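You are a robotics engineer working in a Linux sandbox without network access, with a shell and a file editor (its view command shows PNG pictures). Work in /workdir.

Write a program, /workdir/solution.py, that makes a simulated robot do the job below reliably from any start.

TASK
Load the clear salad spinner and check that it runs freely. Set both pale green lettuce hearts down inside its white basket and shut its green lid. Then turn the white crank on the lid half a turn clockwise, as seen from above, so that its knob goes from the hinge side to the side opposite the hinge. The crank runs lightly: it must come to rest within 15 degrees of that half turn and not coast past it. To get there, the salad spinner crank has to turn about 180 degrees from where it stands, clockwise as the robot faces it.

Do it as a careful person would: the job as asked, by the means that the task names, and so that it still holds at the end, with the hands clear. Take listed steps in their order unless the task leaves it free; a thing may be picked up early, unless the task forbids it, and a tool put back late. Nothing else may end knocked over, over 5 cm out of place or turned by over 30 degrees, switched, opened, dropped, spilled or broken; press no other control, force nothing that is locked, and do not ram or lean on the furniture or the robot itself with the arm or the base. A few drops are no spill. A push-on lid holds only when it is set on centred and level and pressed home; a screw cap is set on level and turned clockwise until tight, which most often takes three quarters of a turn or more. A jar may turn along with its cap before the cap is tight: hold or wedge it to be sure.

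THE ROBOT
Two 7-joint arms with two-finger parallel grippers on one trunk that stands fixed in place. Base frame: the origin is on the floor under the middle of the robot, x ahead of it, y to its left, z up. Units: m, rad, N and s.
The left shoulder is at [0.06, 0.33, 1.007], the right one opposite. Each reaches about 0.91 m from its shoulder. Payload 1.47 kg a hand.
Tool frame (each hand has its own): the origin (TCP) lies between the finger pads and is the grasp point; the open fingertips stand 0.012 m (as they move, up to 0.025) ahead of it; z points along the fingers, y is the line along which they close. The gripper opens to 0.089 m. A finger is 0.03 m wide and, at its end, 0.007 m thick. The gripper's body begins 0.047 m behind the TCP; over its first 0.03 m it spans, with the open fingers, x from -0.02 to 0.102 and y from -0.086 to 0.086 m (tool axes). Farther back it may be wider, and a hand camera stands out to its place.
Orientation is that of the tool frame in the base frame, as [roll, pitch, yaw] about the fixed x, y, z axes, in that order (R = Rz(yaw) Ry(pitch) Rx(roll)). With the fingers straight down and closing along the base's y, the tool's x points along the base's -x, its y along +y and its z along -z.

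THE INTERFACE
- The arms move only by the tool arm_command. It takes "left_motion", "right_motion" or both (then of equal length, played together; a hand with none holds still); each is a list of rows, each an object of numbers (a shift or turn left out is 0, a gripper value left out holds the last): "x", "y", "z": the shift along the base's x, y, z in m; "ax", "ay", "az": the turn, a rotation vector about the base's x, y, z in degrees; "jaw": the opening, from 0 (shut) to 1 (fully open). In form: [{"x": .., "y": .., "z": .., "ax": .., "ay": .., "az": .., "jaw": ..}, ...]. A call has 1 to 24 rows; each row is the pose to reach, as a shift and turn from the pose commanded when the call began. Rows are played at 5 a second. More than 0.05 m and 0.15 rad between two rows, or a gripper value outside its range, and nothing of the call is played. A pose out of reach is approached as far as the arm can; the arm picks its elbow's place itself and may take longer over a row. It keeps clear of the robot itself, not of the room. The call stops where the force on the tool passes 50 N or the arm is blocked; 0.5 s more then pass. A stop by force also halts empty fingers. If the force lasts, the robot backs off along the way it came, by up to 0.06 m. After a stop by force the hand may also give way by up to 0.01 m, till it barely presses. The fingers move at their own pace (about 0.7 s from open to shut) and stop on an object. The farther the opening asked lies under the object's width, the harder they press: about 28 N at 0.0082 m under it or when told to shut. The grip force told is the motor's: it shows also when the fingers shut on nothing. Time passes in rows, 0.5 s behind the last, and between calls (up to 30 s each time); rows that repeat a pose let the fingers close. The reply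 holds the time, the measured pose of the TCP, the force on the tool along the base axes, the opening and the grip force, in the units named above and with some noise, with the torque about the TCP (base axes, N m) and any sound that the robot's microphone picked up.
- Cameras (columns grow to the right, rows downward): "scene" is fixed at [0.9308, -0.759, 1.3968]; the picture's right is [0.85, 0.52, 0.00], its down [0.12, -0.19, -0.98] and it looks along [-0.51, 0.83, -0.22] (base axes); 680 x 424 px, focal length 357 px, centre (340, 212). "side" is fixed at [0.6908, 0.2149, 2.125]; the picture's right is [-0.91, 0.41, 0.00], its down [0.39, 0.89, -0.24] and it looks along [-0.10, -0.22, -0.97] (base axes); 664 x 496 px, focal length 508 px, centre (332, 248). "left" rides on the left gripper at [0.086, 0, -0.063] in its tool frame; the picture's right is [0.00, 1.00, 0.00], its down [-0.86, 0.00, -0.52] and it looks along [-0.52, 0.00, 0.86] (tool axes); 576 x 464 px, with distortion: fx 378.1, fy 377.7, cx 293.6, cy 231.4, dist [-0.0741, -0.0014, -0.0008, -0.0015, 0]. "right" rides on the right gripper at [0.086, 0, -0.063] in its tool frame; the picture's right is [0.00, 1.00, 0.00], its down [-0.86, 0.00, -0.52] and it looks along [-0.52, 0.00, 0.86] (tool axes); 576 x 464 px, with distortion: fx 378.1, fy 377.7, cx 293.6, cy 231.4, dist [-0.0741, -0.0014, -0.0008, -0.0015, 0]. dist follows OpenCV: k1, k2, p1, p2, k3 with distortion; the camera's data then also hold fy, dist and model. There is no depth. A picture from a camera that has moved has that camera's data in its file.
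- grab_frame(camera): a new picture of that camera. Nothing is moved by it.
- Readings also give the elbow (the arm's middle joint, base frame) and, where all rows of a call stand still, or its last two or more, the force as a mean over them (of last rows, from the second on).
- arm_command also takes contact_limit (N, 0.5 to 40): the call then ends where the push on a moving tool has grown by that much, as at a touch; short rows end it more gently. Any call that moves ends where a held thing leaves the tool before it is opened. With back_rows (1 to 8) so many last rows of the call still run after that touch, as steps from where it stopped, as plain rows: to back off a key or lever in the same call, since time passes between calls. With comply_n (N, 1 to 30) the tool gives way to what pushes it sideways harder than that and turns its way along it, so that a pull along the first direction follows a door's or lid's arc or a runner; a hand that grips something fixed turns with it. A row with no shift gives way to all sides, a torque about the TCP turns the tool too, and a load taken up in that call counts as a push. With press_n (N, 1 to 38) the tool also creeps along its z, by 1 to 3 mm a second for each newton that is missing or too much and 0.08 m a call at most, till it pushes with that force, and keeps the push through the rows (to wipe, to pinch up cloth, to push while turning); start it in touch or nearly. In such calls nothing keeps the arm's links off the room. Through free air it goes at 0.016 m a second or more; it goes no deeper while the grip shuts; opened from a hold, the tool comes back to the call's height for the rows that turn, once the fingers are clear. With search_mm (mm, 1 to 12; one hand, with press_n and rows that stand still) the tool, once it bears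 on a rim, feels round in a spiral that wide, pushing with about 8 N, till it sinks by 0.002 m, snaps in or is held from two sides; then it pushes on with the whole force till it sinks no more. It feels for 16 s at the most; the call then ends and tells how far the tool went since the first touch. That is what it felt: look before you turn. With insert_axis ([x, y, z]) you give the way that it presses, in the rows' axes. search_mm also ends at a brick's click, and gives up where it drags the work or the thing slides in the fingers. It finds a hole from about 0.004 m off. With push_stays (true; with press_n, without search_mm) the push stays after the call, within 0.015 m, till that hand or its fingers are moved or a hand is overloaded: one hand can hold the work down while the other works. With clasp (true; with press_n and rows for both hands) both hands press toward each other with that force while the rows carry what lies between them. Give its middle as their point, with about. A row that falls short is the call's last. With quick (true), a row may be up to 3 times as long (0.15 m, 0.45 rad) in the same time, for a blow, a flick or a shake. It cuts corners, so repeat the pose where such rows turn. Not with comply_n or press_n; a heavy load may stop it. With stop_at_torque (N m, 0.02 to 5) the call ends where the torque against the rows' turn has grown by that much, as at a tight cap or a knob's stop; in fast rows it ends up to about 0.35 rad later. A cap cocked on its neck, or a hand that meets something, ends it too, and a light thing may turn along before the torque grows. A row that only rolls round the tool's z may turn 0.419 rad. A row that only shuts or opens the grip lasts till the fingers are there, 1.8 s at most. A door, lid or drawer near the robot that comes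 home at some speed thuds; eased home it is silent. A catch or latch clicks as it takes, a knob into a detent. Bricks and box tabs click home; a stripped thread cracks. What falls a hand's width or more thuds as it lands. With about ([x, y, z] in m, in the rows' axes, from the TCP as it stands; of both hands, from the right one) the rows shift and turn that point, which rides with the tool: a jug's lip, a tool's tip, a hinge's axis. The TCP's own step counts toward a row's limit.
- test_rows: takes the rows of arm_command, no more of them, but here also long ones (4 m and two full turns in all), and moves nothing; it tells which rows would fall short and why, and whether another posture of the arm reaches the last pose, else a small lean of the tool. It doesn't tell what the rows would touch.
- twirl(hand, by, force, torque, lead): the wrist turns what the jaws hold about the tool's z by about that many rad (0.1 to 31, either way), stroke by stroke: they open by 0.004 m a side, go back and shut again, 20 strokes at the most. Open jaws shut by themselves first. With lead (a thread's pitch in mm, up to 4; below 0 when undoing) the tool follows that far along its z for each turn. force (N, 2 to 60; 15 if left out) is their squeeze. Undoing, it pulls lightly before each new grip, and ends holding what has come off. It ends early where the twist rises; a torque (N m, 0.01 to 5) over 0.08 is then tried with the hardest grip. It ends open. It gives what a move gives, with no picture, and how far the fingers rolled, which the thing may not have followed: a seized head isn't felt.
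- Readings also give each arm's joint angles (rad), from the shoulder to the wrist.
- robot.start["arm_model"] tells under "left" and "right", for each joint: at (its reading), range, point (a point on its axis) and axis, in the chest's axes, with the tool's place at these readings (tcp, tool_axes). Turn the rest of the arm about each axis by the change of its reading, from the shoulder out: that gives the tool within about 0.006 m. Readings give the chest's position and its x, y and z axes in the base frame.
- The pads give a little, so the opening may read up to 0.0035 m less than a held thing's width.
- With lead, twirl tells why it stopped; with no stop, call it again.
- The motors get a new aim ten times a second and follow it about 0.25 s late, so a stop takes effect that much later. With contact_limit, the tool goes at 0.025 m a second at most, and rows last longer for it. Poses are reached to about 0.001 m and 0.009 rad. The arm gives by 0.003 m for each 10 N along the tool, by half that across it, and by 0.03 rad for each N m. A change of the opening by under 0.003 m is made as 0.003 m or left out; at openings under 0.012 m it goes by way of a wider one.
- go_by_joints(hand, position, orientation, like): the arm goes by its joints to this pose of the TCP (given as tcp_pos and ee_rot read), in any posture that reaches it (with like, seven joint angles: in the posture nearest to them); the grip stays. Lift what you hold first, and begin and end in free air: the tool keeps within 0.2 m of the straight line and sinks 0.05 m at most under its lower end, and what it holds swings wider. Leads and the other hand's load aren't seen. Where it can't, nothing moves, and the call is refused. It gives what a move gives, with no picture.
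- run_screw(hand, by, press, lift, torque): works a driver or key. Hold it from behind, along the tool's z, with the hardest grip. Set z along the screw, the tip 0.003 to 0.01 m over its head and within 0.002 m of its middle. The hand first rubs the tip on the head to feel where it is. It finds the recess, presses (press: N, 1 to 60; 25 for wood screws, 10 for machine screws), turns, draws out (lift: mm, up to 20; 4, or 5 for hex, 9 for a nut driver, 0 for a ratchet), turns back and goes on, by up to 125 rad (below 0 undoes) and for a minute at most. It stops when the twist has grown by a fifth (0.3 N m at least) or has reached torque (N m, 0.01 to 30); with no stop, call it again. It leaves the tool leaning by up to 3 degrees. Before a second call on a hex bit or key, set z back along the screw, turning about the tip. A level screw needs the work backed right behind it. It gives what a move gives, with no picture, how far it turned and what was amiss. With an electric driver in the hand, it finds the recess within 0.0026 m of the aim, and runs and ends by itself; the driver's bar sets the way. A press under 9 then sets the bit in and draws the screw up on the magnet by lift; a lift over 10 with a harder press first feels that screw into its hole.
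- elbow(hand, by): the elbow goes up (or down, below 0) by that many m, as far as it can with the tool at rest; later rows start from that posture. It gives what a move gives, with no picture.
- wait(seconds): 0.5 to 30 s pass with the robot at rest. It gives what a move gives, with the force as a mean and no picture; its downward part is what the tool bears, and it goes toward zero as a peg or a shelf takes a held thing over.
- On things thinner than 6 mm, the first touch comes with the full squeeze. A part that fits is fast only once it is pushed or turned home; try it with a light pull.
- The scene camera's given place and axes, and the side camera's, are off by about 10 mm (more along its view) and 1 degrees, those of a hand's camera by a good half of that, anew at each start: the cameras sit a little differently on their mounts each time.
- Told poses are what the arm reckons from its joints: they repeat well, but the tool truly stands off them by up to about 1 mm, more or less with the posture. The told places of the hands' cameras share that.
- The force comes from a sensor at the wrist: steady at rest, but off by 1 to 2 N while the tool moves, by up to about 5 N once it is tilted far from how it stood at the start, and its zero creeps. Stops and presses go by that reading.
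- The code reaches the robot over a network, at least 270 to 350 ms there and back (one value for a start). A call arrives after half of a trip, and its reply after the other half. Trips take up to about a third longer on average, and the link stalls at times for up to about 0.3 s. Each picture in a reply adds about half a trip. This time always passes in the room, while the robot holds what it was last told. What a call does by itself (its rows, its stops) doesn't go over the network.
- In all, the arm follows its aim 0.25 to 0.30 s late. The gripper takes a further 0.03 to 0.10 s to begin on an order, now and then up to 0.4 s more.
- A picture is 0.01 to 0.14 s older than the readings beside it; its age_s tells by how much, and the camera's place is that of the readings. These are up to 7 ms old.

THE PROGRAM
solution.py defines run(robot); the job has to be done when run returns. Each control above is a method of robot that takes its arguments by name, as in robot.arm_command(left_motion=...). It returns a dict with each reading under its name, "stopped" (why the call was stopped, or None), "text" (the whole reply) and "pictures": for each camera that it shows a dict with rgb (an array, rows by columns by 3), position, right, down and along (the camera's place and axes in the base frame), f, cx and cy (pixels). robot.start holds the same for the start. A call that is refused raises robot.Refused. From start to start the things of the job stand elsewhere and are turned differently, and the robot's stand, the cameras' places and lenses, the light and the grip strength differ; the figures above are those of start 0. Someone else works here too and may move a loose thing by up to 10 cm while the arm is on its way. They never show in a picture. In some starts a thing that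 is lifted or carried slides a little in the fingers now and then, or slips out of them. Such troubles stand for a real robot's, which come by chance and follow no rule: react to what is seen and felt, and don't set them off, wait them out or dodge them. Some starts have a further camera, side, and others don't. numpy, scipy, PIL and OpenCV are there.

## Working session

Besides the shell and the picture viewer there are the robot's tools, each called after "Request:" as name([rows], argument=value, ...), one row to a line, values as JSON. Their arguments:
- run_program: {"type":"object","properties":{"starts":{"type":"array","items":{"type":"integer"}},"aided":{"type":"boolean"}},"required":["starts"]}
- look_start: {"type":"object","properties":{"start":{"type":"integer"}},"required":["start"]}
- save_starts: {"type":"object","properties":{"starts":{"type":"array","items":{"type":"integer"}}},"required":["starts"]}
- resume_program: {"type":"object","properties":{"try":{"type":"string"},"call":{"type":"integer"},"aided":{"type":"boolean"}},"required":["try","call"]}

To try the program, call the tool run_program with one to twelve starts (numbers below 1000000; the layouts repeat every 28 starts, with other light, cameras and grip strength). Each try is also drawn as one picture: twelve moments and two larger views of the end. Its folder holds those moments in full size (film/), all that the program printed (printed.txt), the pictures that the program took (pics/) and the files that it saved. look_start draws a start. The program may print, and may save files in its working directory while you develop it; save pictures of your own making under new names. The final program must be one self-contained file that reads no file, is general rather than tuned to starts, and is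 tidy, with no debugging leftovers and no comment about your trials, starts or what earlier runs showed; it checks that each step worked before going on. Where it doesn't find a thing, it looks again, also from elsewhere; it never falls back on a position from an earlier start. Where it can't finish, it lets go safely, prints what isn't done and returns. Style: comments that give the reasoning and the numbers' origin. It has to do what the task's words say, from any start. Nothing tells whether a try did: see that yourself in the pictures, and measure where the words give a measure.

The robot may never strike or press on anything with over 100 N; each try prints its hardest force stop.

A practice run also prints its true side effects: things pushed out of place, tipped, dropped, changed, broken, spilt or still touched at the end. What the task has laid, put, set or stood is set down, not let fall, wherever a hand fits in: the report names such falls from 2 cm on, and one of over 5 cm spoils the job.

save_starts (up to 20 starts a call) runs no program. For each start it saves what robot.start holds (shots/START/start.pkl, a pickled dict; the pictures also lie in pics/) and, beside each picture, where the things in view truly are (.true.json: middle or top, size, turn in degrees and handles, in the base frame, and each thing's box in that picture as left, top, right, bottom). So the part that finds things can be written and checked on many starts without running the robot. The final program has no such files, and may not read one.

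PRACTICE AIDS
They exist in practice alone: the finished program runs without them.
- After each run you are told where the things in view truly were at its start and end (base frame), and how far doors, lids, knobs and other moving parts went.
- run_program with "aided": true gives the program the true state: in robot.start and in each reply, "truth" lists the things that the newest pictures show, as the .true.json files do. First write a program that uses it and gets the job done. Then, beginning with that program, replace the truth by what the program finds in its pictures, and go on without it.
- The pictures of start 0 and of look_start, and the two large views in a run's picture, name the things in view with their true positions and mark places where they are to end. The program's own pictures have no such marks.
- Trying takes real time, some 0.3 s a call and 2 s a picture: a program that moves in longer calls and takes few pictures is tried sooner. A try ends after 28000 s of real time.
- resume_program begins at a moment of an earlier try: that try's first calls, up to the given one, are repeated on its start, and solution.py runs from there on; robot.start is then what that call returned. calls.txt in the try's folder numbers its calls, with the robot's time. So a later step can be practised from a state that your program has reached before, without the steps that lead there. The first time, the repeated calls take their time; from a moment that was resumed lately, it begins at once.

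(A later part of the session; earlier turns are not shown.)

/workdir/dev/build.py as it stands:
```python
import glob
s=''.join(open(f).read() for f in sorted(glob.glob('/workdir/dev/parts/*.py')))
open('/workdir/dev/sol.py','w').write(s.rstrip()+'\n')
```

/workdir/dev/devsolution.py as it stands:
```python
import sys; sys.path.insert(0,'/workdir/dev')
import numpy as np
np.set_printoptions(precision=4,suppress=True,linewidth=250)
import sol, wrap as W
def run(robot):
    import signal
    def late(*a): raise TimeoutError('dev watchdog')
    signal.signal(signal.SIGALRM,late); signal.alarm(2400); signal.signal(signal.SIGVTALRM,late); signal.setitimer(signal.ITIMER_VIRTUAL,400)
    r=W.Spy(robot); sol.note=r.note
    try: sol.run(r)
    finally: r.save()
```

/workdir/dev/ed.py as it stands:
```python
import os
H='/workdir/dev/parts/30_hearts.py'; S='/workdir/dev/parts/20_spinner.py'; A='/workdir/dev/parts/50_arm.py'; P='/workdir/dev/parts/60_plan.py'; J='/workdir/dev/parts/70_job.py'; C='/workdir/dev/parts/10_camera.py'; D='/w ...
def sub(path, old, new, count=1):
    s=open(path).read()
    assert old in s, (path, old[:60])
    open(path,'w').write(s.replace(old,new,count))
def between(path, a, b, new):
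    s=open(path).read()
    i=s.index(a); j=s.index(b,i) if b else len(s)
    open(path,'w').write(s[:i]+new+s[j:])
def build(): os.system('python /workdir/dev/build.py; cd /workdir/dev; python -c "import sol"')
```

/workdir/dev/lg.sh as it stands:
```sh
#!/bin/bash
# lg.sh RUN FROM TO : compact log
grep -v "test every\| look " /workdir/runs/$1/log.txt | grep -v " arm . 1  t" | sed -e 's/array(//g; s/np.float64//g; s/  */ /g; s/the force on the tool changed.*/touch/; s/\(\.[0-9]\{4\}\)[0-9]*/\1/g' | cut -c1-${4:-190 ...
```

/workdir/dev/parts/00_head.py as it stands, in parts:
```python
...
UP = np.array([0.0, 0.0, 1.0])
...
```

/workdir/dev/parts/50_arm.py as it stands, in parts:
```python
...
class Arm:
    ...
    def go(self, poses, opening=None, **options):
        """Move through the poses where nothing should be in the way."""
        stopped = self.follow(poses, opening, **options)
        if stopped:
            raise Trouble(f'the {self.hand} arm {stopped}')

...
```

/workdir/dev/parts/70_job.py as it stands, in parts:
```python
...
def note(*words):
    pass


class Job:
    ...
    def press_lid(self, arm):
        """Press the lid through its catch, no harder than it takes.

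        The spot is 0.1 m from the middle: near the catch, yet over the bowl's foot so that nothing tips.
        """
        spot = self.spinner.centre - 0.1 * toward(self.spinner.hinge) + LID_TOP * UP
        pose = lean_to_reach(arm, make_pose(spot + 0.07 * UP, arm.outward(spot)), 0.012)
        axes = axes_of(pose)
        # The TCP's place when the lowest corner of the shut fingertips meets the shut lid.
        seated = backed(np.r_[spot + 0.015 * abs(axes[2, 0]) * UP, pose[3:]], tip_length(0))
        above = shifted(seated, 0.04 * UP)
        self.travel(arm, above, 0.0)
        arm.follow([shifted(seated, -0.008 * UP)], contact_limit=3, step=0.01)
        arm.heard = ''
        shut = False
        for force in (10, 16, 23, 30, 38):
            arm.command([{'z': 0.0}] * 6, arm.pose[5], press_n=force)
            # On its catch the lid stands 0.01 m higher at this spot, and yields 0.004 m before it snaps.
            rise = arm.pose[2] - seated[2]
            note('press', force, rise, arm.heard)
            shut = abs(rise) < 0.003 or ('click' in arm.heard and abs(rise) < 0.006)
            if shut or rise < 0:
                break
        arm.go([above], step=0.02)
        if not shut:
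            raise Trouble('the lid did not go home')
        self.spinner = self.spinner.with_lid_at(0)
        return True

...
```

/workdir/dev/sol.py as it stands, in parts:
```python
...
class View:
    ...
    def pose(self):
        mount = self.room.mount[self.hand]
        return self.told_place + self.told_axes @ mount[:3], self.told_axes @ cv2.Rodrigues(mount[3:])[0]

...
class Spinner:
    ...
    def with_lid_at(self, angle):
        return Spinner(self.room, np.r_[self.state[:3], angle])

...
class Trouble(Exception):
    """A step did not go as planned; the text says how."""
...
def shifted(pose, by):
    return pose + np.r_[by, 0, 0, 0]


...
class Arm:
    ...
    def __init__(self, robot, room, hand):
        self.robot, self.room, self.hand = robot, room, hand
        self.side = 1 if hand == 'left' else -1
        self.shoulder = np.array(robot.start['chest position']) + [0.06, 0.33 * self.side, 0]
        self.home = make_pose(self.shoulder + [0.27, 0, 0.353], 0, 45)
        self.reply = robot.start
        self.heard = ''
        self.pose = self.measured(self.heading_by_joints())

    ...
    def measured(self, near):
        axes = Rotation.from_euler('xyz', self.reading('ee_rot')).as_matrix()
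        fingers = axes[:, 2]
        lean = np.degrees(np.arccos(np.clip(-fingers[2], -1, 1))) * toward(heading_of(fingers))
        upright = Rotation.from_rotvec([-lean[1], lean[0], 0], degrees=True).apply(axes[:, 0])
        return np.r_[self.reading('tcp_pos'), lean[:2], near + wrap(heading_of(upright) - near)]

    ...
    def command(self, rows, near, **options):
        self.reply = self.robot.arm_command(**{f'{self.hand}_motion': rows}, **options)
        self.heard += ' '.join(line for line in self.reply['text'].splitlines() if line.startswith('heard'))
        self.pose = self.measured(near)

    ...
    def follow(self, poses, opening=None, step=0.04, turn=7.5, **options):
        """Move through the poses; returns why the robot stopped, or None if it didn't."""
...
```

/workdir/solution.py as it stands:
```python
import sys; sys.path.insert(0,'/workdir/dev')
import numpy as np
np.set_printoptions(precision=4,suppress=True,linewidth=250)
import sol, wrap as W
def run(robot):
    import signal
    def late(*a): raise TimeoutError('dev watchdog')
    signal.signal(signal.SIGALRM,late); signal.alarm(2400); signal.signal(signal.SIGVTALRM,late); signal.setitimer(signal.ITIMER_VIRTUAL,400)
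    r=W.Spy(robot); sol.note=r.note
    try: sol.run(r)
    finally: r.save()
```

```bash
cd /workdir; grep -n "stopped" runs/029_start145/log.txt | sed -e 's/  */ /g' | cut -c1-330; echo; dev/lg.sh 029_start145 20 75 210
```

```text
49:42 arm L 17 {'contact_limit': 2} t 86.6 p [0.6268, 0.0545, 0.9535] F [0.6, 0.2, -1.1] w 0.0484 5.2 e 1.19 q [0.7, 0.7, -0.4, 1.1, 0.2, 1.5, 1.0] stopped in row 17 (left hand): the force on the tool changed by as much as was asked; the commanded pose now l
90:75 arm R 18 {'contact_limit': 2} t 143.8 p [0.6866, 0.0468, 0.9566] F [0.4, 0.5, 1.2] w 0.0436 4.1 e 1.2 q [0.4, 0.7, 0.2, 1.3, -0.5, 0.9, 0.8] stopped in row 18 (right hand): the force on the tool changed by as much as was asked; the commanded pose now 
134:112 arm L 5 {'contact_limit': 3} t 218.2 p [0.5491, 0.0499, 1.0867] F [1.3, -0.3, 1.1] w 0.0 17.0 e 1.27 q [0.6, 0.3, -0.1, 1.3, 0.0, 1.5, -0.0] stopped in row 5 (left hand): the force on the tool changed by as much as was asked; the commanded pose now li
137:114 arm L 6 {'press_n': 16} t 222.2 p [0.5483, 0.0503, 1.0762] F [0.0, -0.4, 1.2] w 0.0 15.2 e 1.27 q [0.6, 0.3, -0.1, 1.3, 0.0, 1.5, -0.0] heard: click stopped in row 5 (left hand): the force on the tool passed its limit at 50 N (the readings are from after the 

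28 arm L 6 t 59.4 p [0.5082, 0.3491, 1.0108] F [0.5, 0.3, 0.0] w 0.064 0.1 e 1.3 q [0.6, -0.3, -0.6, 2.2, -0.2, 1.0, 0.5]
 # still 1.0 0.9766
30 arm L 8 {'contact_limit': 2.5} t 63.9 p [0.5195, 0.3546, 0.9355] F [0.4, -0.1, 0.0] w 0.064 0.0 e 1.3 q [0.6, -0.1, -0.6, 2.3, -0.2, 0.8, 0.5]
 # still 0.8599 0.9276
38 wai L 0 {'seconds': 0.5} t 74.2 p [0.5194, 0.3543, 0.9359] F [0.5, -0.2, 0.8] w 0.0484 6.2 e 1.3 q [0.6, -0.1, -0.6, 2.3, -0.2, 0.8, 0.5]
39 arm L 4 t 75.9 p [0.5065, 0.3496, 1.0105] F [0.3, -0.1, -0.4] w 0.0484 5.6 e 1.3 q [0.7, -0.3, -0.6, 2.2, -0.3, 1.0, 0.6]
41 arm L 13 t 79.8 p [0.6269, 0.0539, 1.0953] F [0.4, 0.1, -0.2] w 0.0484 5.4 e 1.2 q [0.6, 0.7, -0.4, 0.7, 0.2, 1.7, 1.0]
42 arm L 17 {'contact_limit': 2} t 86.6 p [0.6268, 0.0545, 0.9535] F [0.6, 0.2, -1.1] w 0.0484 5.2 e 1.19 q [0.7, 0.7, -0.4, 1.1, 0.2, 1.5, 1.0] stopped in row 17 (left hand): touch
 # landed -0.0020
44 arm L 10 t 91.0 p [0.6266, 0.0548, 1.0953] F [0.0, 0.1, -0.2] w 0.0588 0.0 e 1.2 q [0.7, 0.7, -0.4, 0.7, 0.2, 1.7, 1.0]
46 arm L 12 t 94.8 p [0.6179, 0.0728, 1.1257] F [0.4, 0.5, 0.2] w 0.0888 0.0 e 1.3 q [0.7, 0.1, -0.3, 1.7, 0.0, 0.8, -0.0]
 # inside [([0.624 , 0.0566, 0.9456]), (0.0026))]
49 arm L 12 t 99.4 p [0.3304, 0.3303, 1.3594] F [0.9, -0.8, -0.5] w 0.0888 0.1 e 1.22 q [0.5, -0.9, -0.1, 1.9, -0.4, 1.4, 0.3]
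51 arm R 11 t 103.1 p [0.5476, -0.0046, 1.2738] F [0.4, 3.5, 1.8] w 0.0888 0.1 e 1.24 q [-0.8, -0.7, 1.1, 2.2, -0.1, -0.3, 0.8]
 # track [ 0.6523 0.0545 -1.3404 90.2869]
54 arm R 10 t 107.2 p [0.543, -0.3339, 1.101] F [0.6, 1.0, 1.6] w 0.0888 0.0 e 1.3 q [0.1, -0.4, -0.1, 2.2, -0.1, 0.7, 0.0]
 # heart [ 0.5836 -0.3335 0.93 ] 0.0028 True 0.0014
 # grasp right [ 0.5817 -0.3337 0.9374 7.6604 -6.4279 -40. ] [ 0.5717 -0.3253 1.0112 7.6604 -6.4279 -40. ] 0.0587 10 0
 # shaft [ 0.6867 0.0455 1.0976 24.9661 1.3015 2.9841] [ 0.6867 0.0455 0.9576 24.9661 1.3015 2.9841]
59 arm R 9 t 113.7 p [0.5725, -0.3248, 1.0118] F [0.0, 0.1, 0.5] w 0.0588 0.1 e 1.3 q [0.0, 0.0, 0.0, 1.9, -0.1, 1.1, 0.8]
 # still 1.0 0.7940
61 arm R 8 {'contact_limit': 2.5} t 118.1 p [0.5813, -0.3334, 0.9375] F [0.2, 0.2, 0.4] w 0.0588 0.0 e 1.29 q [0.0, 0.1, 0.0, 2.0, -0.2, 0.9, 0.8]
 # still 0.9625 0.8793
68 wai R 0 {'seconds': 0.5} t 126.9 p [0.5813, -0.3332, 0.9378] F [0.2, 0.1, 0.8] w 0.0439 1.6 e 1.29 q [0.0, 0.1, 0.0, 2.0, -0.2, 0.9, 0.8]
71 wai R 0 {'seconds': 0.5} t 130.7 p [0.5813, -0.3332, 0.9379] F [0.0, -0.2, 0.4] w 0.0439 4.8 e 1.29 q [0.0, 0.1, 0.0, 2.0, -0.2, 0.9, 0.8]
72 arm R 4 t 132.4 p [0.5715, -0.3256, 1.0104] F [0.4, 0.3, -0.3] w 0.0439 4.4 e 1.3 q [0.0, 0.0, 0.0, 1.9, -0.1, 1.1, 0.8]
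74 arm R 16 t 136.9 p [0.6871, 0.0446, 1.0996] F [0.8, 0.5, 1.3] w 0.0439 4.7 e 1.19 q [0.5, 0.7, 0.3, 0.8, -0.4, 1.3, 0.6]
75 arm R 18 {'contact_limit': 2} t 143.8 p [0.6866, 0.0468, 0.9566] F [0.4, 0.5, 1.2] w 0.0436 4.1 e 1.2 q [0.4, 0.7, 0.2, 1.3, -0.5, 0.9, 0.8] stopped in row 18 (right hand): touch
 # landed -0.0010
77 arm R 10 t 148.0 p [0.6864, 0.0451, 1.0963] F [0.7, 0.6, 0.8] w 0.0528 0.0 e 1.19 q [0.5, 0.7, 0.2, 0.8, -0.4, 1.3, 0.6]
79 arm R 7 t 150.7 p [0.6181, 0.0322, 1.126] F [1.0, 0.8, 1.6] w 0.0888 0.1 e 1.28 q [0.2, 0.3, 0.4, 1.5, -0.2, 0.9, 0.1]
 # inside [([0.6164, 0.051 , 0.946 ]), 0.0027), ([0.6926, 0.048 , 0.946 ]), 0.0030)]
82 arm R 13 t 155.6 p [0.3299, -0.3303, 1.3593] F [0.8, 1.1, 1.7] w 0.0888 0.0 e 1.23 q [-0.0, -0.9, 0.0, 1.9, 0.0, 1.4, -0.0]
84 arm L 9 t 158.9 p [0.5464, 0.1202, 1.2754] F [0.3, 0.0, -0.3] w 0.0888 0.0 e 1.28 q [-0.6, -0.6, 0.7, 2.4, -0.5, -0.5, 0.8]
 # track [ 0.6543 0.0537 -1.4349 90.4941]
87 arm L 6 t 162.8 p [0.6701, 0.0539, 1.3536] F [0.5, -0.6, -0.8] w 0.0796 0.0 e 1.28 q [-0.5, 0.3, 1.3, 1.4, -1.2, 0.8, 1.0]
 # track [ 0.6533 0.0511 -0.0972 89.8223]
89 arm L 2 t 165.4 p [0.7307, 0.0507, 1.3308] F [0.7, -0.7, -0.4] w 0.0796 0.0 e 1.25 q [-0.2, 0.5, 1.1, 1.2, -1.4, 0.9, 1.0]
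90 arm L 6 {'contact_limit': 4} t 168.4 p [0.78, 0.0518, 1.3109] F [0.5, -0.8, -0.2] w 0.0796 0.0 e 1.22 q [-0.0, 0.7, 1.0, 0.9, -1.5, 0.9, 1.0]
92 arm L 10 t 177.2 p [0.6415, 0.0507, 1.2776] F [-0.5, 1.0, 2.1] w 0.056 20.1 e 1.3 q [-0.5, -0.1, 1.0, 1.8, -1.9, 0.5, 2.0]
94 arm L 5 t 181.2 p [0.5531, 0.052, 1.2766] F [0.7, -0.9, -0.6] w 0.076 0.1 e 1.28 q [-0.4, -0.5, 0.8, 2.1, -1.6, 0.3, 2.0]
96 arm L 6 t 183.8 p [0.5167, 0.1039, 1.3228] F [0.7, -0.4, 0.0] w 0.0888 0.0 e 1.29 q [0.4, -0.5, 0.0, 2.2, -0.7, 0.3, 0.7]
 # track [ 0.6536 0.0483 -0.7717 59.2274]
99 arm L 14 t 189.9 p [0.5458, 0.0501, 1.3343] F [0.6, -0.1, -0.1] w 0.0601 0.1 e 1.3 q [0.7, -0.2, 0.0, 1.6, -0.7, 0.9, -0.7]
 # track [ 0.6512 0.05 -0.3954 59.213 ]
101 arm L 10 {'contact_limit': 4} t 195.5 p [0.6273, 0.0508, 1.2827] F [0.3, -0.6, -0.7] w 0.0601 0.1 e 1.3 q [0.6, 0.0, -0.0, 1.6, -0.7, 0.8, -0.7]
103 arm L 18 t 201.3 p [0.4949, 0.0508, 1.0859] F [0.2, -0.6, -0.6] w 0.03 0.8 e 1.3 q [0.6, -0.3, 0.1, 2.3, -1.2, 0.6, 0.0]
104 arm L 5 t 203.2 p [0.4943, 0.051, 1.0633] F [0.8, -0.8, -0.1] w 0.03 0.1 e 1.3 q [0.6, -0.3, 0.1, 2.4, -1.3, 0.6, 0.1]
106 arm L 5 t 206.4 p [0.4246, 0.0522, 1.1056] F [0.5, -1.0, -0.1] w 0.0549 0.1 e 1.29 q [0.7, -0.5, 0.2, 2.4, -1.0, 0.7, -0.0]
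108 arm L 13 t 210.3 p [0.5618, 0.0725, 1.2941] F [0.8, -0.2, -0.3] w 0.0888 0.0 e 1.3 q [0.6, -0.1, -0.1, 1.5, -0.2, 1.0, 0.3]
 # track [ 0.6497 0.049 -0.443 3.2709]
111 arm L 11 t 215.6 p [0.5491, 0.0494, 1.1184] F [0.4, -0.8, -0.6] w 0.0 16.9 e 1.26 q [0.6, 0.4, -0.1, 1.1, 0.0, 1.6, -0.0]
112 arm L 5 {'contact_limit': 3} t 218.2 p [0.5491, 0.0499, 1.0867] F [1.3, -0.3, 1.1] w 0.0 17.0 e 1.27 q [0.6, 0.3, -0.1, 1.3, 0.0, 1.5, -0.0] stopped in row 5 (left hand): touch
113 arm L 6 {'press_n': 10} t 220.4 p [0.5488, 0.0498, 1.084] F [0.1, 0.2, 9.4] w 0.0 14.8 e 1.27 q [0.6, 0.3, -0.1, 1.3, 0.0, 1.5, -0.0]
 # press 10 0.0075 
114 arm L 6 {'press_n': 16} t 222.2 p [0.5483, 0.0503, 1.0762] F [0.0, -0.4, 1.2] w 0.0 15.2 e 1.27 q [0.6, 0.3, -0.1, 1.3, 0.0, 1.5, -0.0] heard: click stopped in row 5 (left hand): the force on the tool passe
```

```bash
cd /workdir; grep -n "reach\|short" runs/029_start153/log.txt | grep -v "test every" | sed -e 's/  */ /g' | cut -c1-400; grep -h "# heart\|# survey" runs/029_start*/log.txt | sed -e 's/array(//g' | cut -c1-170
```

```text
147:123 arm R 3 t 234.0 p [0.5503, 0.0006, 1.1518] F [0.0, 0.1, -0.5] w 0.0756 0.1 e 1.19 q [0.6, 0.7, -0.0, 0.4, 0.0, 2.0, -0.0] right hand out of reach, approached as far as the arm can: row 3 (row 3: the arm is stretched; short by 0.012 
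   # survey [ 0.6496  0.0512 -0.0493 90.0387] [[0.5755, 0.349 , 0.9319]), [ 0.6577, -0.3056,  0.9319])] 0.9099028737757388
   # heart [0.5766 0.3491 0.9321] 0.002643845902790831 True 0.0011302805844595348
   # heart [ 0.6572 -0.306   0.932 ] 0.002858527422416674 True 0.0006652820751923228
   # survey [ 0.6523  0.05    0.1304 89.9486] [[0.5204, 0.3556, 0.9295]), [ 0.5849, -0.334 ,  0.9295])] 0.9074966545214891
   # heart [0.5201 0.3558 0.9296] 0.0027114675367734273 True 0.00043395482343965084
   # heart [ 0.5836 -0.3335  0.93  ] 0.002865570388690497 True 0.0014980678382667959
   # survey [ 0.6507 -0.0001 -0.0049 90.3163] [[0.6862, 0.2802, 0.9309]), [ 0.5457, -0.3937,  0.9309])] 0.9089093008106955
   # heart [0.6876 0.2813 0.931 ] 0.002721100411704963 True 0.0018024453682664923
   # heart [ 0.545  -0.3933  0.9309] 0.0028223063053336465 True 0.0007806155092271358
   # survey [ 0.6523  0.0501 -0.1253 90.4687] [[ 0.5656, -0.2184,  0.9302]), [0.6524, 0.3724, 0.9302])] 0.908199191233798
   # heart [ 0.5642 -0.2181  0.9303] 0.0029286359077228424 True 0.0013719569065496029
   # heart [0.6528 0.3743 0.9302] 0.0026942245430624148 True 0.0019608643157883136
   # survey [ 0.6506 -0.0005 -0.1612 90.5548] [[0.5531, 0.2031, 0.9302]), [ 0.5958, -0.4828,  0.9302])] 0.9081966903533251
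   # heart [0.5537 0.2042 0.9303] 0.002713159272154237 True 0.0012808833632370546
   # heart [ 0.5977 -0.4793  0.9302] 0.002800415413665255 True 0.003960948400475711
   # survey [ 0.6509 -0.0012  0.1274 90.3223] [[0.6109, 0.1978, 0.9315]), [ 0.6101, -0.4467,  0.9315])] 0.9095398294123715
   # heart [0.6124 0.1972 0.9316] 0.00262178957107901 True 0.0015669844618725413
   # heart [ 0.6125 -0.4434  0.9316] 0.0027631545489050905 True 0.004072488536619412
   # heart [ 0.6124 -0.4434  0.9316] 0.002769659398954196 True 6.597855142748418e-05
```

```bash
cd /workdir; sed -n 122,165p runs/029_start153/log.txt | grep -v "test every\| look " | sed -e 's/  */ /g' | cut -c1-260; grep -h "# press" runs/02[3-9]*/log.txt runs/01[5-9]*/log.txt | cut -c1-60
```

```text
103 arm L 14 t 191.5 p [0.5424, 0.0004, 1.3349] F [-0.5, -0.2, 0.2] w 0.06 0.1 e 1.3 q [1.4, -0.1, -0.5, 1.5, -0.8, 1.1, -0.6]
 # track [ 0.6526 -0.0003 -0.0608 58.9738]
105 arm L 11 {'contact_limit': 4} t 196.9 p [0.629, 0.0002, 1.2814] F [-0.7, -0.1, 0.1] w 0.06 0.1 e 1.29 q [1.2, 0.1, -0.6, 1.4, -0.7, 0.8, -0.7]
106 arm L 1 t 198.4 p [0.6289, 0.0004, 1.2817] F [-0.5, -0.2, 0.1] w 0.03 0.0 e 1.29 q [1.2, 0.1, -0.6, 1.4, -0.7, 0.8, -0.7]
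107 arm L 17 t 203.4 p [0.4963, -0.0002, 1.0863] F [-1.4, -0.9, -1.5] w 0.0304 0.3 e 1.3 q [1.4, -0.2, -0.5, 2.2, -1.3, 0.8, 0.1]
108 arm L 5 t 206.1 p [0.4942, 0.0002, 1.0625] F [-0.5, -0.2, 0.0] w 0.03 0.1 e 1.3 q [1.3, -0.2, -0.5, 2.2, -1.4, 0.8, 0.2]
109 arm L 1 t 207.3 p [0.4944, -0.0004, 1.0626] F [-0.3, -0.3, 0.2] w 0.0547 0.0 e 1.3 q [1.3, -0.2, -0.5, 2.2, -1.3, 0.8, 0.2]
110 arm L 5 t 209.2 p [0.4262, 0.0006, 1.1056] F [-0.6, -0.2, -0.1] w 0.0547 0.1 e 1.3 q [1.4, -0.4, -0.4, 2.3, -1.3, 1.0, 0.1]
112 arm L 14 t 213.3 p [0.33, 0.329, 1.3603] F [-0.5, -0.3, 0.4] w 0.0547 0.1 e 1.21 q [1.1, -1.0, -0.2, 1.8, -0.8, 1.7, 0.6]
114 arm R 10 t 217.3 p [0.5624, -0.023, 1.2954] F [0.1, -0.7, -1.3] w 0.0889 0.1 e 1.3 q [0.6, -0.0, 0.0, 1.4, -0.3, 1.1, 0.4]
 # track [ 0.6497 -0.0007 -0.1164 3.4428]
117 arm R 13 t 222.2 p [0.5492, -0.0004, 1.1149] F [0.1, 0.3, -1.1] w 0.0 19.0 e 1.24 q [0.6, 0.5, -0.1, 1.0, 0.0, 1.7, -0.0]
118 arm R 5 {'contact_limit': 3} t 224.6 p [0.5489, -0.0004, 1.0863] F [-0.3, -0.1, 1.8] w 0.0 19.0 e 1.25 q [0.6, 0.4, -0.1, 1.1, 0.0, 1.6, -0.0] stopped in row 5 (right hand): the force on the tool changed by as much as was asked; the commanded pose now l
119 arm R 6 {'press_n': 10} t 226.7 p [0.5494, -0.0003, 1.0837] F [-3.3, -1.0, 9.0] w 0.0 19.5 e 1.25 q [0.6, 0.4, -0.1, 1.1, 0.0, 1.6, -0.0]
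 # press 10 0.007458922948786473 
120 arm R 6 {'press_n': 16} t 228.7 p [0.5497, -0.0004, 1.0762] F [-1.6, -0.9, 15.1] w 0.0 18.8 e 1.25 q [0.6, 0.4, -0.1, 1.2, 0.0, 1.5, -0.0] heard: click
 # press 16 -4.10770512135894e-05 heard: click
121 arm R 3 t 230.9 p [0.5508, 0.0002, 1.1036] F [-0.6, -0.1, -0.1] w 0.0 18.6 e 1.24 q [0.6, 0.5, -0.1, 1.0, 0.0, 1.7, -0.0]
122 arm R 1 t 232.6 p [0.5508, 0.0002, 1.1041] F [-0.2, 0.0, -0.2] w 0.0756 0.0 e 1.24 q [0.6, 0.5, -0.1, 1.0, 0.0, 1.7, -0.0]
123 arm R 3 t 234.0 p [0.5503, 0.0006, 1.1518] F [0.0, 0.1, -0.5] w 0.0756 0.1 e 1.19 q [0.6, 0.7, -0.0, 0.4, 0.0, 2.0, -0.0] right hand out of reach, approached as far as the arm can: row 3 (row 3: the arm is stretched; short by 0.012 
125 arm R 12 t 238.7 p [0.3303, -0.3297, 1.3597] F [0.6, -0.4, -1.2] w 0.0756 0.0 e 1.22 q [0.5, -0.9, -0.1, 1.9, -0.3, 1.4, 0.3]
127 arm R 10 t 242.8 p [0.5567, -0.0253, 1.2975] F [0.1, -0.6, -1.2] w 0.0885 0.1 e 1.3 q [0.6, -0.0, 0.1, 1.4, -0.3, 1.1, 0.4]
 # track [ 0.6501 -0.0006 -0.2286 0.8609]
130 arm R 9 t 246.8 p [0.5492, -0.0003, 1.118] F [-0.8, -0.1, 0.7] w 0.0 19.9 e 1.24 q [0.5, 0.5, 0.1, 0.9, -0.1, 1.7, 0.0]
131 arm R 5 {'contact_limit': 3} t 249.6 p [0.5511, -0.0001, 1.0766] F [-0.7, -0.2, 0.5] w 0.0 18.5 e 1.25 q [0.5, 0.4, 0.1, 1.1, -0.1, 1.6, 0.0] stopped in row 5 (right hand): the force on the tool changed by as much as was asked; the commanded pose now l
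132 arm R 6 {'press_n': 10} t 251.7 p [0.5509, -0.0001, 1.0764] F [-0.7, -0.6, 9.4] w 0.0 19.4 e 1.25 q [0.5, 0.4, 0.1, 1.1, -0.1, 1.6, 0.0]
 # press 10 0.00013932259450433193 
133 arm R 2 t 253.7 p [0.5505, 0.0008, 1.1077] F [-0.3, -0.1, 0.0] w 0.0 20.6 e 1.24 q [0.5, 0.5, 0.1, 1.0, -0.1, 1.7, 0.0]
135 arm R 11 t 257.2 p [0.5943, -0.0209, 1.2532] F [-0.5, -0.4, -1.2] w 0.0889 0.0 e 1.29 q [0.4, 0.2, 0.1, 1.2, -0.0, 1.2, 0.0]
 # track [ 0.6502 -0.0003 -0.7578 0.872 ]
 # knob -0.39510650961412735 -0.3627208636793
   # press 10 0.007765723031381455 
   # press 16 0.0008657230313813269 heard: click
   # press 10 -0.0006022450198877038 
   # press 10 -0.0016402556356294173 
   # press 10 0.0001005990828846226 
   # press 10 0.0008737863136953905 
   # press 10 0.000791128723607093 
   # press 10 -0.0005353552770701597 
   # press 10 -0.00017780604091721663 heard: click
   # press 10 -0.00010263998998794044 heard: click
   # press 10 0.0061970252097358625 
   # press 16 -0.0014029747902641887 heard: click
   # press 10 0.007556870857785558 
   # press 16 -0.00024312914221447102 heard: click
   # press 10 -0.00047129364788389694 
   # press 10 -0.0004499192046447664 
   # press 10 0.007458922948786473 
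   # press 16 -4.10770512135894e-05 heard: click
   # press 10 0.00013932259450433193 
   # press 10 -0.00048764457015093576 
   # press 10 -0.0011690462076203723 
   # press 10 -0.0013018507617601482 
   # press 10 -0.0015395009970484708 
   # press 10 -0.0017106965685678155 
```

View /workdir/runs/029_start153/film.png

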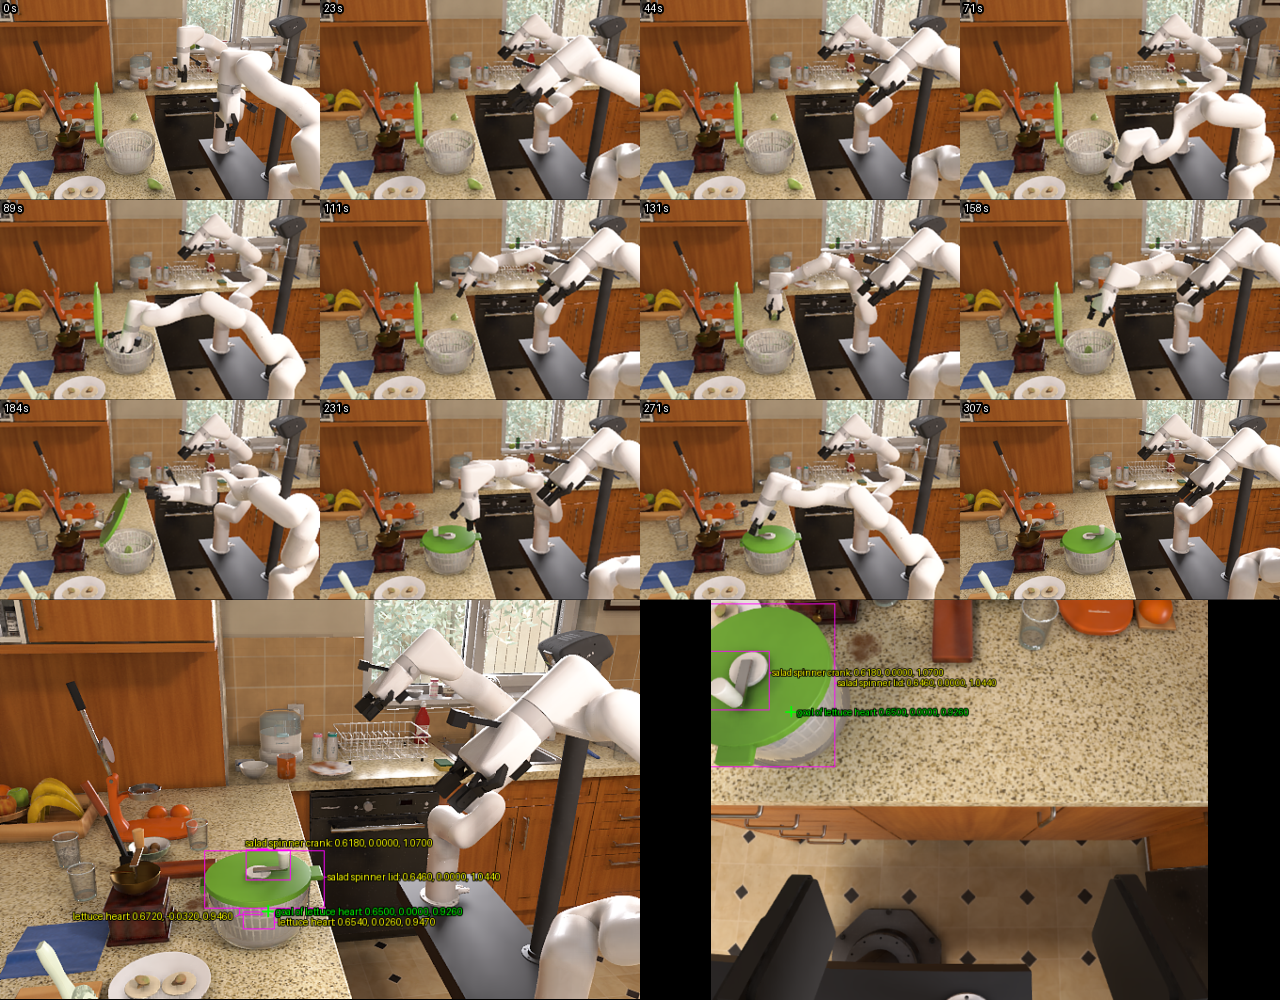

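```bash
cd /workdir/dev; python - <<'EOF'
from ed import *
between(J,'''        arm.follow([shifted(seated, -0.008 * UP)], contact_limit=3, step=0.01)
        arm.heard''','''        self.spinner = self.spinner.with_lid_at(0)
        return True''','''        through = shifted(seated, -0.016 * UP)  # the arm's give at 50 N

        def feel():
            arm.follow([through], contact_limit=3, step=0.01)
            return arm.pose[2] - seated[2]
        rise = feel()
        for force in (12, 24, 36):
            # At 5 mm a second the stop's delay adds 5 N, even when the catch lets go all at once.
            arm.follow([through], contact_limit=force, step=0.001)
            note('press', force, rise, arm.pose[2] - seated[2])
            arm.go([shifted(seated, 0.02 * UP)], step=0.01)
            # A lid that only rests on its catch stands 0.01 m higher at this spot.
            rise = feel()
            note('felt', rise)
            if rise < 0.005:
                break
        arm.go([above], step=0.02)
        if abs(rise) > 0.005:
            raise Trouble('the lid did not go home')
''')
sub(A,'''        self.heard = ''
''','')
between(A,'''        self.heard += ''','''        self.pose = self.measured(near)''','')
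build()
EOF
grep -n "heard" parts/*.py; grep -n "def press_lid" -A 36 parts/70_job.py; cat ../runs/029_start153/calls.txt | sed -n 112,118p
```

```text
416:    def press_lid(self, arm):
417-        """Press the lid through its catch, no harder than it takes.
418-
419-        The spot is 0.1 m from the middle: near the catch, yet over the bowl's foot so that nothing tips.
420-        """
421-        spot = self.spinner.centre - 0.1 * toward(self.spinner.hinge) + LID_TOP * UP
422-        pose = lean_to_reach(arm, make_pose(spot + 0.07 * UP, arm.outward(spot)), 0.012)
423-        axes = axes_of(pose)
424-        # The TCP's place when the lowest corner of the shut fingertips meets the shut lid.
425-        seated = backed(np.r_[spot + 0.015 * abs(axes[2, 0]) * UP, pose[3:]], tip_length(0))
426-        above = shifted(seated, 0.04 * UP)
427-        self.travel(arm, above, 0.0)
428-        through = shifted(seated, -0.016 * UP)  # the arm's give at 50 N
429-
430-        def feel():
431-            arm.follow([through], contact_limit=3, step=0.01)
432-            return arm.pose[2] - seated[2]
433-        rise = feel()
434-        for force in (12, 24, 36):
435-            # At 5 mm a second the stop's delay adds 5 N, even when the catch lets go all at once.
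436-            arm.follow([through], contact_limit=force, step=0.001)
437-            note('press', force, rise, arm.pose[2] - seated[2])
438-            arm.go([shifted(seated, 0.02 * UP)], step=0.01)
439-            # A lid that only rests on its catch stands 0.01 m higher at this spot.
440-            rise = feel()
441-            note('felt', rise)
442-            if rise < 0.005:
443-                break
444-        arm.go([above], step=0.02)
445-        if abs(rise) > 0.005:
446-            raise Trouble('the lid did not go home')
447-        self.spinner = self.spinner.with_lid_at(0)
448-        return True
449-
450-    # The crank
451-
452-    def turn_crank(self):
112 213.3 s arm_command
113 213.7 s test_rows
114 217.3 s arm_command
115 217.6 s grab_frame
116 218.6 s test_rows
117 222.2 s arm_command
118 224.6 s arm_command
```

```bash
cd /workdir/dev; python - <<'EOF'
from ed import *
sub(J,'''        through = shifted(seated, -0.016 * UP)  # the arm's give at 50 N

        def feel():
            arm.follow([through], contact_limit=3, step=0.01)
''','''
        def feel():
            arm.follow([shifted(seated, -0.008 * UP)], contact_limit=3, step=0.01)
''')
sub(J,'''            # At 5 mm a second the stop's delay adds 5 N, even when the catch lets go all at once.
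            arm.follow([through], contact_limit=force, step=0.001)
''','''            # At 5 mm a second the stop's delay adds only 5 N, even when the catch lets go all at once.
            arm.command([{'z': -0.001 * row} for row in range(1, 25)], arm.pose[5], contact_limit=force)
''')
build()
EOF
cd ..; cp dev/devsolution.py solution.py
```

```text
(no output)
```

Request:
run_program(starts=[145,158,165,166,167,140])

```text
start 145: the program ran to its end; ended at 266 s after 134 calls; force stops 0; side effects: none; picture: runs/030_start145/film.png
truly, at the start (base frame, m): lettuce heart middle [0.517, 0.352, 0.932], turned -144.0 degrees; salad spinner basket inside top [0.65, 0.05, 0.926], turned -90.0 degrees; lettuce heart middle [0.583, -0.331, 0.93], turned -40.0 degrees; salad spinner lid middle [0.782, 0.05, 1.172], turned to 90.0 degrees (shut 0.0, open 100.0); salad spinner crank middle [0.808, 0.05, 1.137], turned to -90.0 degrees (shut 0.0, open 360.0)
truly, at the end (base frame, m): lettuce heart middle [0.618, 0.031, 0.948], turned -97.0 degrees; salad spinner basket inside top [0.65, 0.05, 0.926], turned -58.0 degrees; lettuce heart middle [0.686, 0.069, 0.946], turned 34.0 degrees; salad spinner lid middle [0.646, 0.05, 1.044], turned to -0.0 degrees (shut 0.0, open 100.0); salad spinner crank middle [0.619, 0.05, 1.07], turned to 90.5 degrees (shut 0.0, open 360.0)
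truly, parts that move: salad spinner lid turns from 0 (shut) to 100 (open) degrees: 90 at the start, -0 to 90 on the way, -0 at the end; salad spinner crank turns from 0 (shut) to 360 (open) degrees: -90 at the start, -90 to 90.5 on the way, 90.5 at the end; salad spinner basket turns from 0 (shut) to 360 (open) degrees: -0 at the start, -1.2 to 687.4 on the way, 687.4 at the end; peninsula top drawer slides from 0 (shut) to 408 (open) mm: 0 at the start, 0 to 0 on the way, 0 at the end; peninsula third drawer slides from 0 (shut) to 408 (open) mm: 0 at the start, 0 to 0 on the way, 0 at the end; coffee mill crank turns from 0 (shut) to 360 (open) degrees: 0 at the start, 0 to 0 on the way, 0 at the end; coffee mill drawer slides from 0 (shut) to 75 (open) mm: 0 at the start, 0 to 0 on the way, 0 at the end; nutcracker lever turns from 0 (shut) to 105 (open) degrees: 105 at the start, 105 to 105 on the way, 105 at the end
Done: both hearts are in the basket, the lid is shut and the crank has made half a turn.

start 158: the program ran to its end; ended at 304 s after 150 calls; force stops 0; side effects: none; picture: runs/030_start158/film.png
truly, at the start (base frame, m): lettuce heart middle [0.703, 0.396, 0.932], turned -88.0 degrees; salad spinner basket inside top [0.65, 0.0, 0.926], turned -90.0 degrees; lettuce heart middle [0.589, -0.476, 0.93], turned -116.0 degrees; salad spinner lid middle [0.782, 0.0, 1.172], turned to 90.0 degrees (shut 0.0, open 100.0); salad spinner crank middle [0.808, 0.0, 1.137], turned to -90.0 degrees (shut 0.0, open 360.0)
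truly, at the end (base frame, m): lettuce heart middle [0.638, 0.04, 0.947], turned -74.0 degrees; salad spinner basket inside top [0.65, 0.0, 0.926], turned -55.0 degrees; lettuce heart middle [0.663, -0.029, 0.946], turned -99.0 degrees; salad spinner lid middle [0.646, 0.0, 1.044], turned to -0.0 degrees (shut 0.0, open 100.0); salad spinner crank middle [0.619, 0.0, 1.07], turned to 89.6 degrees (shut 0.0, open 360.0)
truly, parts that move: salad spinner lid turns from 0 (shut) to 100 (open) degrees: 90 at the start, -0 to 90 on the way, -0 at the end; salad spinner crank turns from 0 (shut) to 360 (open) degrees: -90 at the start, -90 to 89.6 on the way, 89.6 at the end; salad spinner basket turns from 0 (shut) to 360 (open) degrees: -0 at the start, -1.6 to 684.2 on the way, 684.2 at the end; coffee mill crank turns from 0 (shut) to 360 (open) degrees: 0 at the start, 0 to 0 on the way, 0 at the end; coffee mill drawer slides from 0 (shut) to 75 (open) mm: 0 at the start, 0 to 0 on the way, 0 at the end; peninsula top drawer slides from 0 (shut) to 408 (open) mm: 0 at the start, 0 to 0 on the way, 0 at the end; dumpling press lever turns from 0 (shut) to 105 (open) degrees: 105 at the start, 105 to 105 on the way, 105 at the end; nutcracker lever turns from 0 (shut) to 105 (open) degrees: 105 at the start, 105 to 105 on the way, 105 at the end
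Done: both hearts are in the basket, the lid is shut and the crank has made half a turn.

start 165: the program ran to its end; ended at 547 s after 305 calls; force stops 1, the hardest at 50 N; side effects: none; picture: runs/030_start165/film.png
truly, at the start (base frame, m): lettuce heart middle [0.675, 0.39, 0.932], turned 64.0 degrees; salad spinner basket inside top [0.65, -0.05, 0.926], turned -90.0 degrees; lettuce heart middle [0.824, -0.272, 0.93], turned 9.0 degrees; salad spinner lid middle [0.782, -0.05, 1.172], turned to 90.0 degrees (shut 0.0, open 100.0); salad spinner crank middle [0.808, -0.05, 1.137], turned to -90.0 degrees (shut 0.0, open 360.0)
truly, at the end (base frame, m): lettuce heart middle [0.648, -0.07, 0.947], turned 44.0 degrees; salad spinner basket inside top [0.65, -0.05, 0.926], turned -63.0 degrees; lettuce heart middle [0.641, -0.008, 0.946], turned 67.0 degrees; salad spinner lid middle [0.646, -0.05, 1.044], turned to -0.0 degrees (shut 0.0, open 100.0); salad spinner crank middle [0.619, -0.049, 1.07], turned to 91.1 degrees (shut 0.0, open 360.0)
truly, parts that move: salad spinner lid turns from 0 (shut) to 100 (open) degrees: 90 at the start, -0 to 90 on the way, -0 at the end; salad spinner crank turns from 0 (shut) to 360 (open) degrees: -90 at the start, -90 to 91.1 on the way, 91.1 at the end; salad spinner basket turns from 0 (shut) to 360 (open) degrees: -0 at the start, -0.1 to 693.1 on the way, 693.1 at the end; coffee mill crank turns from 0 (shut) to 360 (open) degrees: 0 at the start, 0 to 0 on the way, 0 at the end; nutcracker lever turns from 0 (shut) to 105 (open) degrees: 105 at the start, 105 to 105 on the way, 105 at the end; coffee mill drawer slides from 0 (shut) to 75 (open) mm: 0 at the start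, 0 to 0 on the way, 0 at the end; dumpling press lever turns from 0 (shut) to 105 (open) degrees: 105 at the start, 105 to 105 on the way, 105 at the end; peninsula top drawer slides from 0 (shut) to 408 (open) mm: 0 at the start, 0 to 0 on the way, 0 at the end
Trying again: the fingers did not get round the heart
Trying again: the fingers did not get round the heart
Done: both hearts are in the basket, the lid is shut and the crank has made half a turn.

start 166: the program ran to its end; ended at 295 s after 145 calls; force stops 0; side effects: none; picture: runs/030_start166/film.png
truly, at the start (base frame, m): lettuce heart middle [0.57, 0.356, 0.932], turned 102.0 degrees; salad spinner basket inside top [0.65, 0.0, 0.926], turned -90.0 degrees; lettuce heart middle [0.54, -0.332, 0.93], turned -147.0 degrees; salad spinner lid middle [0.782, 0.0, 1.172], turned to 90.0 degrees (shut 0.0, open 100.0); salad spinner crank middle [0.808, 0.0, 1.137], turned to -90.0 degrees (shut 0.0, open 360.0)
truly, at the end (base frame, m): lettuce heart middle [0.626, 0.036, 0.948], turned 108.0 degrees; salad spinner basket inside top [0.649, -0.001, 0.926], turned -38.0 degrees; lettuce heart middle [0.669, -0.021, 0.946], turned -83.0 degrees; salad spinner lid middle [0.645, -0.001, 1.044], turned to -0.0 degrees (shut 0.0, open 100.0); salad spinner crank middle [0.618, -0.003, 1.07], turned to 85.7 degrees (shut 0.0, open 360.0)
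truly, parts that move: salad spinner lid turns from 0 (shut) to 100 (open) degrees: 90 at the start, -0 to 90 on the way, -0 at the end; salad spinner crank turns from 0 (shut) to 360 (open) degrees: -90 at the start, -90 to 85.7 on the way, 85.7 at the end; salad spinner basket turns from 0 (shut) to 360 (open) degrees: -0 at the start, -0.9 to 668.3 on the way, 668.3 at the end; coffee mill crank turns from 0 (shut) to 360 (open) degrees: 0 at the start, 0 to 0 on the way, 0 at the end; coffee mill drawer slides from 0 (shut) to 75 (open) mm: 0 at the start, 0 to 0 on the way, 0 at the end; peninsula top drawer slides from 0 (shut) to 408 (open) mm: 0 at the start, 0 to 0 on the way, 0 at the end; dumpling press lever turns from 0 (shut) to 105 (open) degrees: 105 at the start, 105 to 105 on the way, 105 at the end; nutcracker lever turns from 0 (shut) to 105 (open) degrees: 105 at the start, 105 to 105 on the way, 105 at the end
Done: both hearts are in the basket, the lid is shut and the crank has made half a turn.

start 167: the program ran to its end; ended at 284 s after 143 calls; force stops 0; side effects: none; picture: runs/030_start167/film.png
truly, at the start (base frame, m): lettuce heart middle [0.666, 0.419, 0.932], turned 61.0 degrees; salad spinner basket inside top [0.7, 0.0, 0.926], turned -90.0 degrees; lettuce heart middle [0.596, -0.466, 0.93], turned 153.0 degrees; salad spinner lid middle [0.832, 0.0, 1.172], turned to 90.0 degrees (shut 0.0, open 100.0); salad spinner crank middle [0.858, 0.0, 1.137], turned to -90.0 degrees (shut 0.0, open 360.0)
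truly, at the end (base frame, m): lettuce heart middle [0.694, 0.051, 0.949], turned 81.0 degrees; salad spinner basket inside top [0.692, 0.006, 0.926], turned -61.0 degrees; lettuce heart middle [0.721, -0.004, 0.946], turned -166.0 degrees; salad spinner lid middle [0.688, 0.007, 1.044], turned to -0.0 degrees (shut 0.0, open 100.0); salad spinner crank middle [0.66, 0.009, 1.07], turned to 89.0 degrees (shut 0.0, open 360.0)
truly, parts that move: salad spinner lid turns from 0 (shut) to 100 (open) degrees: 90 at the start, -0 to 90 on the way, -0 at the end; salad spinner crank turns from 0 (shut) to 360 (open) degrees: -90 at the start, -90 to 89 on the way, 89 at the end; salad spinner basket turns from 0 (shut) to 360 (open) degrees: -0 at the start, -0 to 685.1 on the way, 685.1 at the end; coffee mill crank turns from 0 (shut) to 360 (open) degrees: 0 at the start, 0 to 0 on the way, 0 at the end; coffee mill drawer slides from 0 (shut) to 75 (open) mm: 0 at the start, 0 to 0 on the way, 0 at the end; peninsula top drawer slides from 0 (shut) to 408 (open) mm: 0 at the start, 0 to 0 on the way, 0 at the end; dumpling press lever turns from 0 (shut) to 105 (open) degrees: 105 at the start, 105 to 105 on the way, 105 at the end
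Done: both hearts are in the basket, the lid is shut and the crank has made half a turn.

start 140: the program ran to its end; ended at 277 s after 139 calls; force stops 0; side effects: none; picture: runs/030_start140/film.png
truly, at the start (base frame, m): lettuce heart middle [0.534, 0.386, 0.932], turned -85.0 degrees; salad spinner basket inside top [0.65, -0.05, 0.926], turned -90.0 degrees; lettuce heart middle [0.631, -0.226, 0.93], turned 162.0 degrees; salad spinner lid middle [0.782, -0.05, 1.172], turned to 90.0 degrees (shut 0.0, open 100.0); salad spinner crank middle [0.808, -0.05, 1.137], turned to -90.0 degrees (shut 0.0, open 360.0)
truly, at the end (base frame, m): lettuce heart middle [0.685, -0.064, 0.948], turned -75.0 degrees; salad spinner basket inside top [0.65, -0.05, 0.926], turned -48.0 degrees; lettuce heart middle [0.611, -0.053, 0.946], turned 178.0 degrees; salad spinner lid middle [0.646, -0.05, 1.044], turned to -0.0 degrees (shut 0.0, open 100.0); salad spinner crank middle [0.619, -0.05, 1.07], turned to 89.8 degrees (shut 0.0, open 360.0)
truly, parts that move: salad spinner lid turns from 0 (shut) to 100 (open) degrees: 90 at the start, -0 to 90 on the way, -0 at the end; salad spinner crank turns from 0 (shut) to 360 (open) degrees: -90 at the start, -90 to 89.8 on the way, 89.8 at the end; salad spinner basket turns from 0 (shut) to 360 (open) degrees: -0 at the start, -4.9 to 677.7 on the way, 677.7 at the end; peninsula top drawer slides from 0 (shut) to 408 (open) mm: 0 at the start, 0 to 0 on the way, 0 at the end; dumpling press lever turns from 0 (shut) to 105 (open) degrees: 105 at the start, 105 to 105 on the way, 105 at the end; coffee mill crank turns from 0 (shut) to 360 (open) degrees: 0 at the start, 0 to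 0 on the way, 0 at the end; coffee mill drawer slides from 0 (shut) to 75 (open) mm: 0 at the start, 0 to 0 on the way, 0 at the end; nutcracker lever turns from 0 (shut) to 105 (open) degrees: 105 at the start, 105 to 105 on the way, 105 at the end
Done: both hearts are in the basket, the lid is shut and the crank has made half a turn.
```

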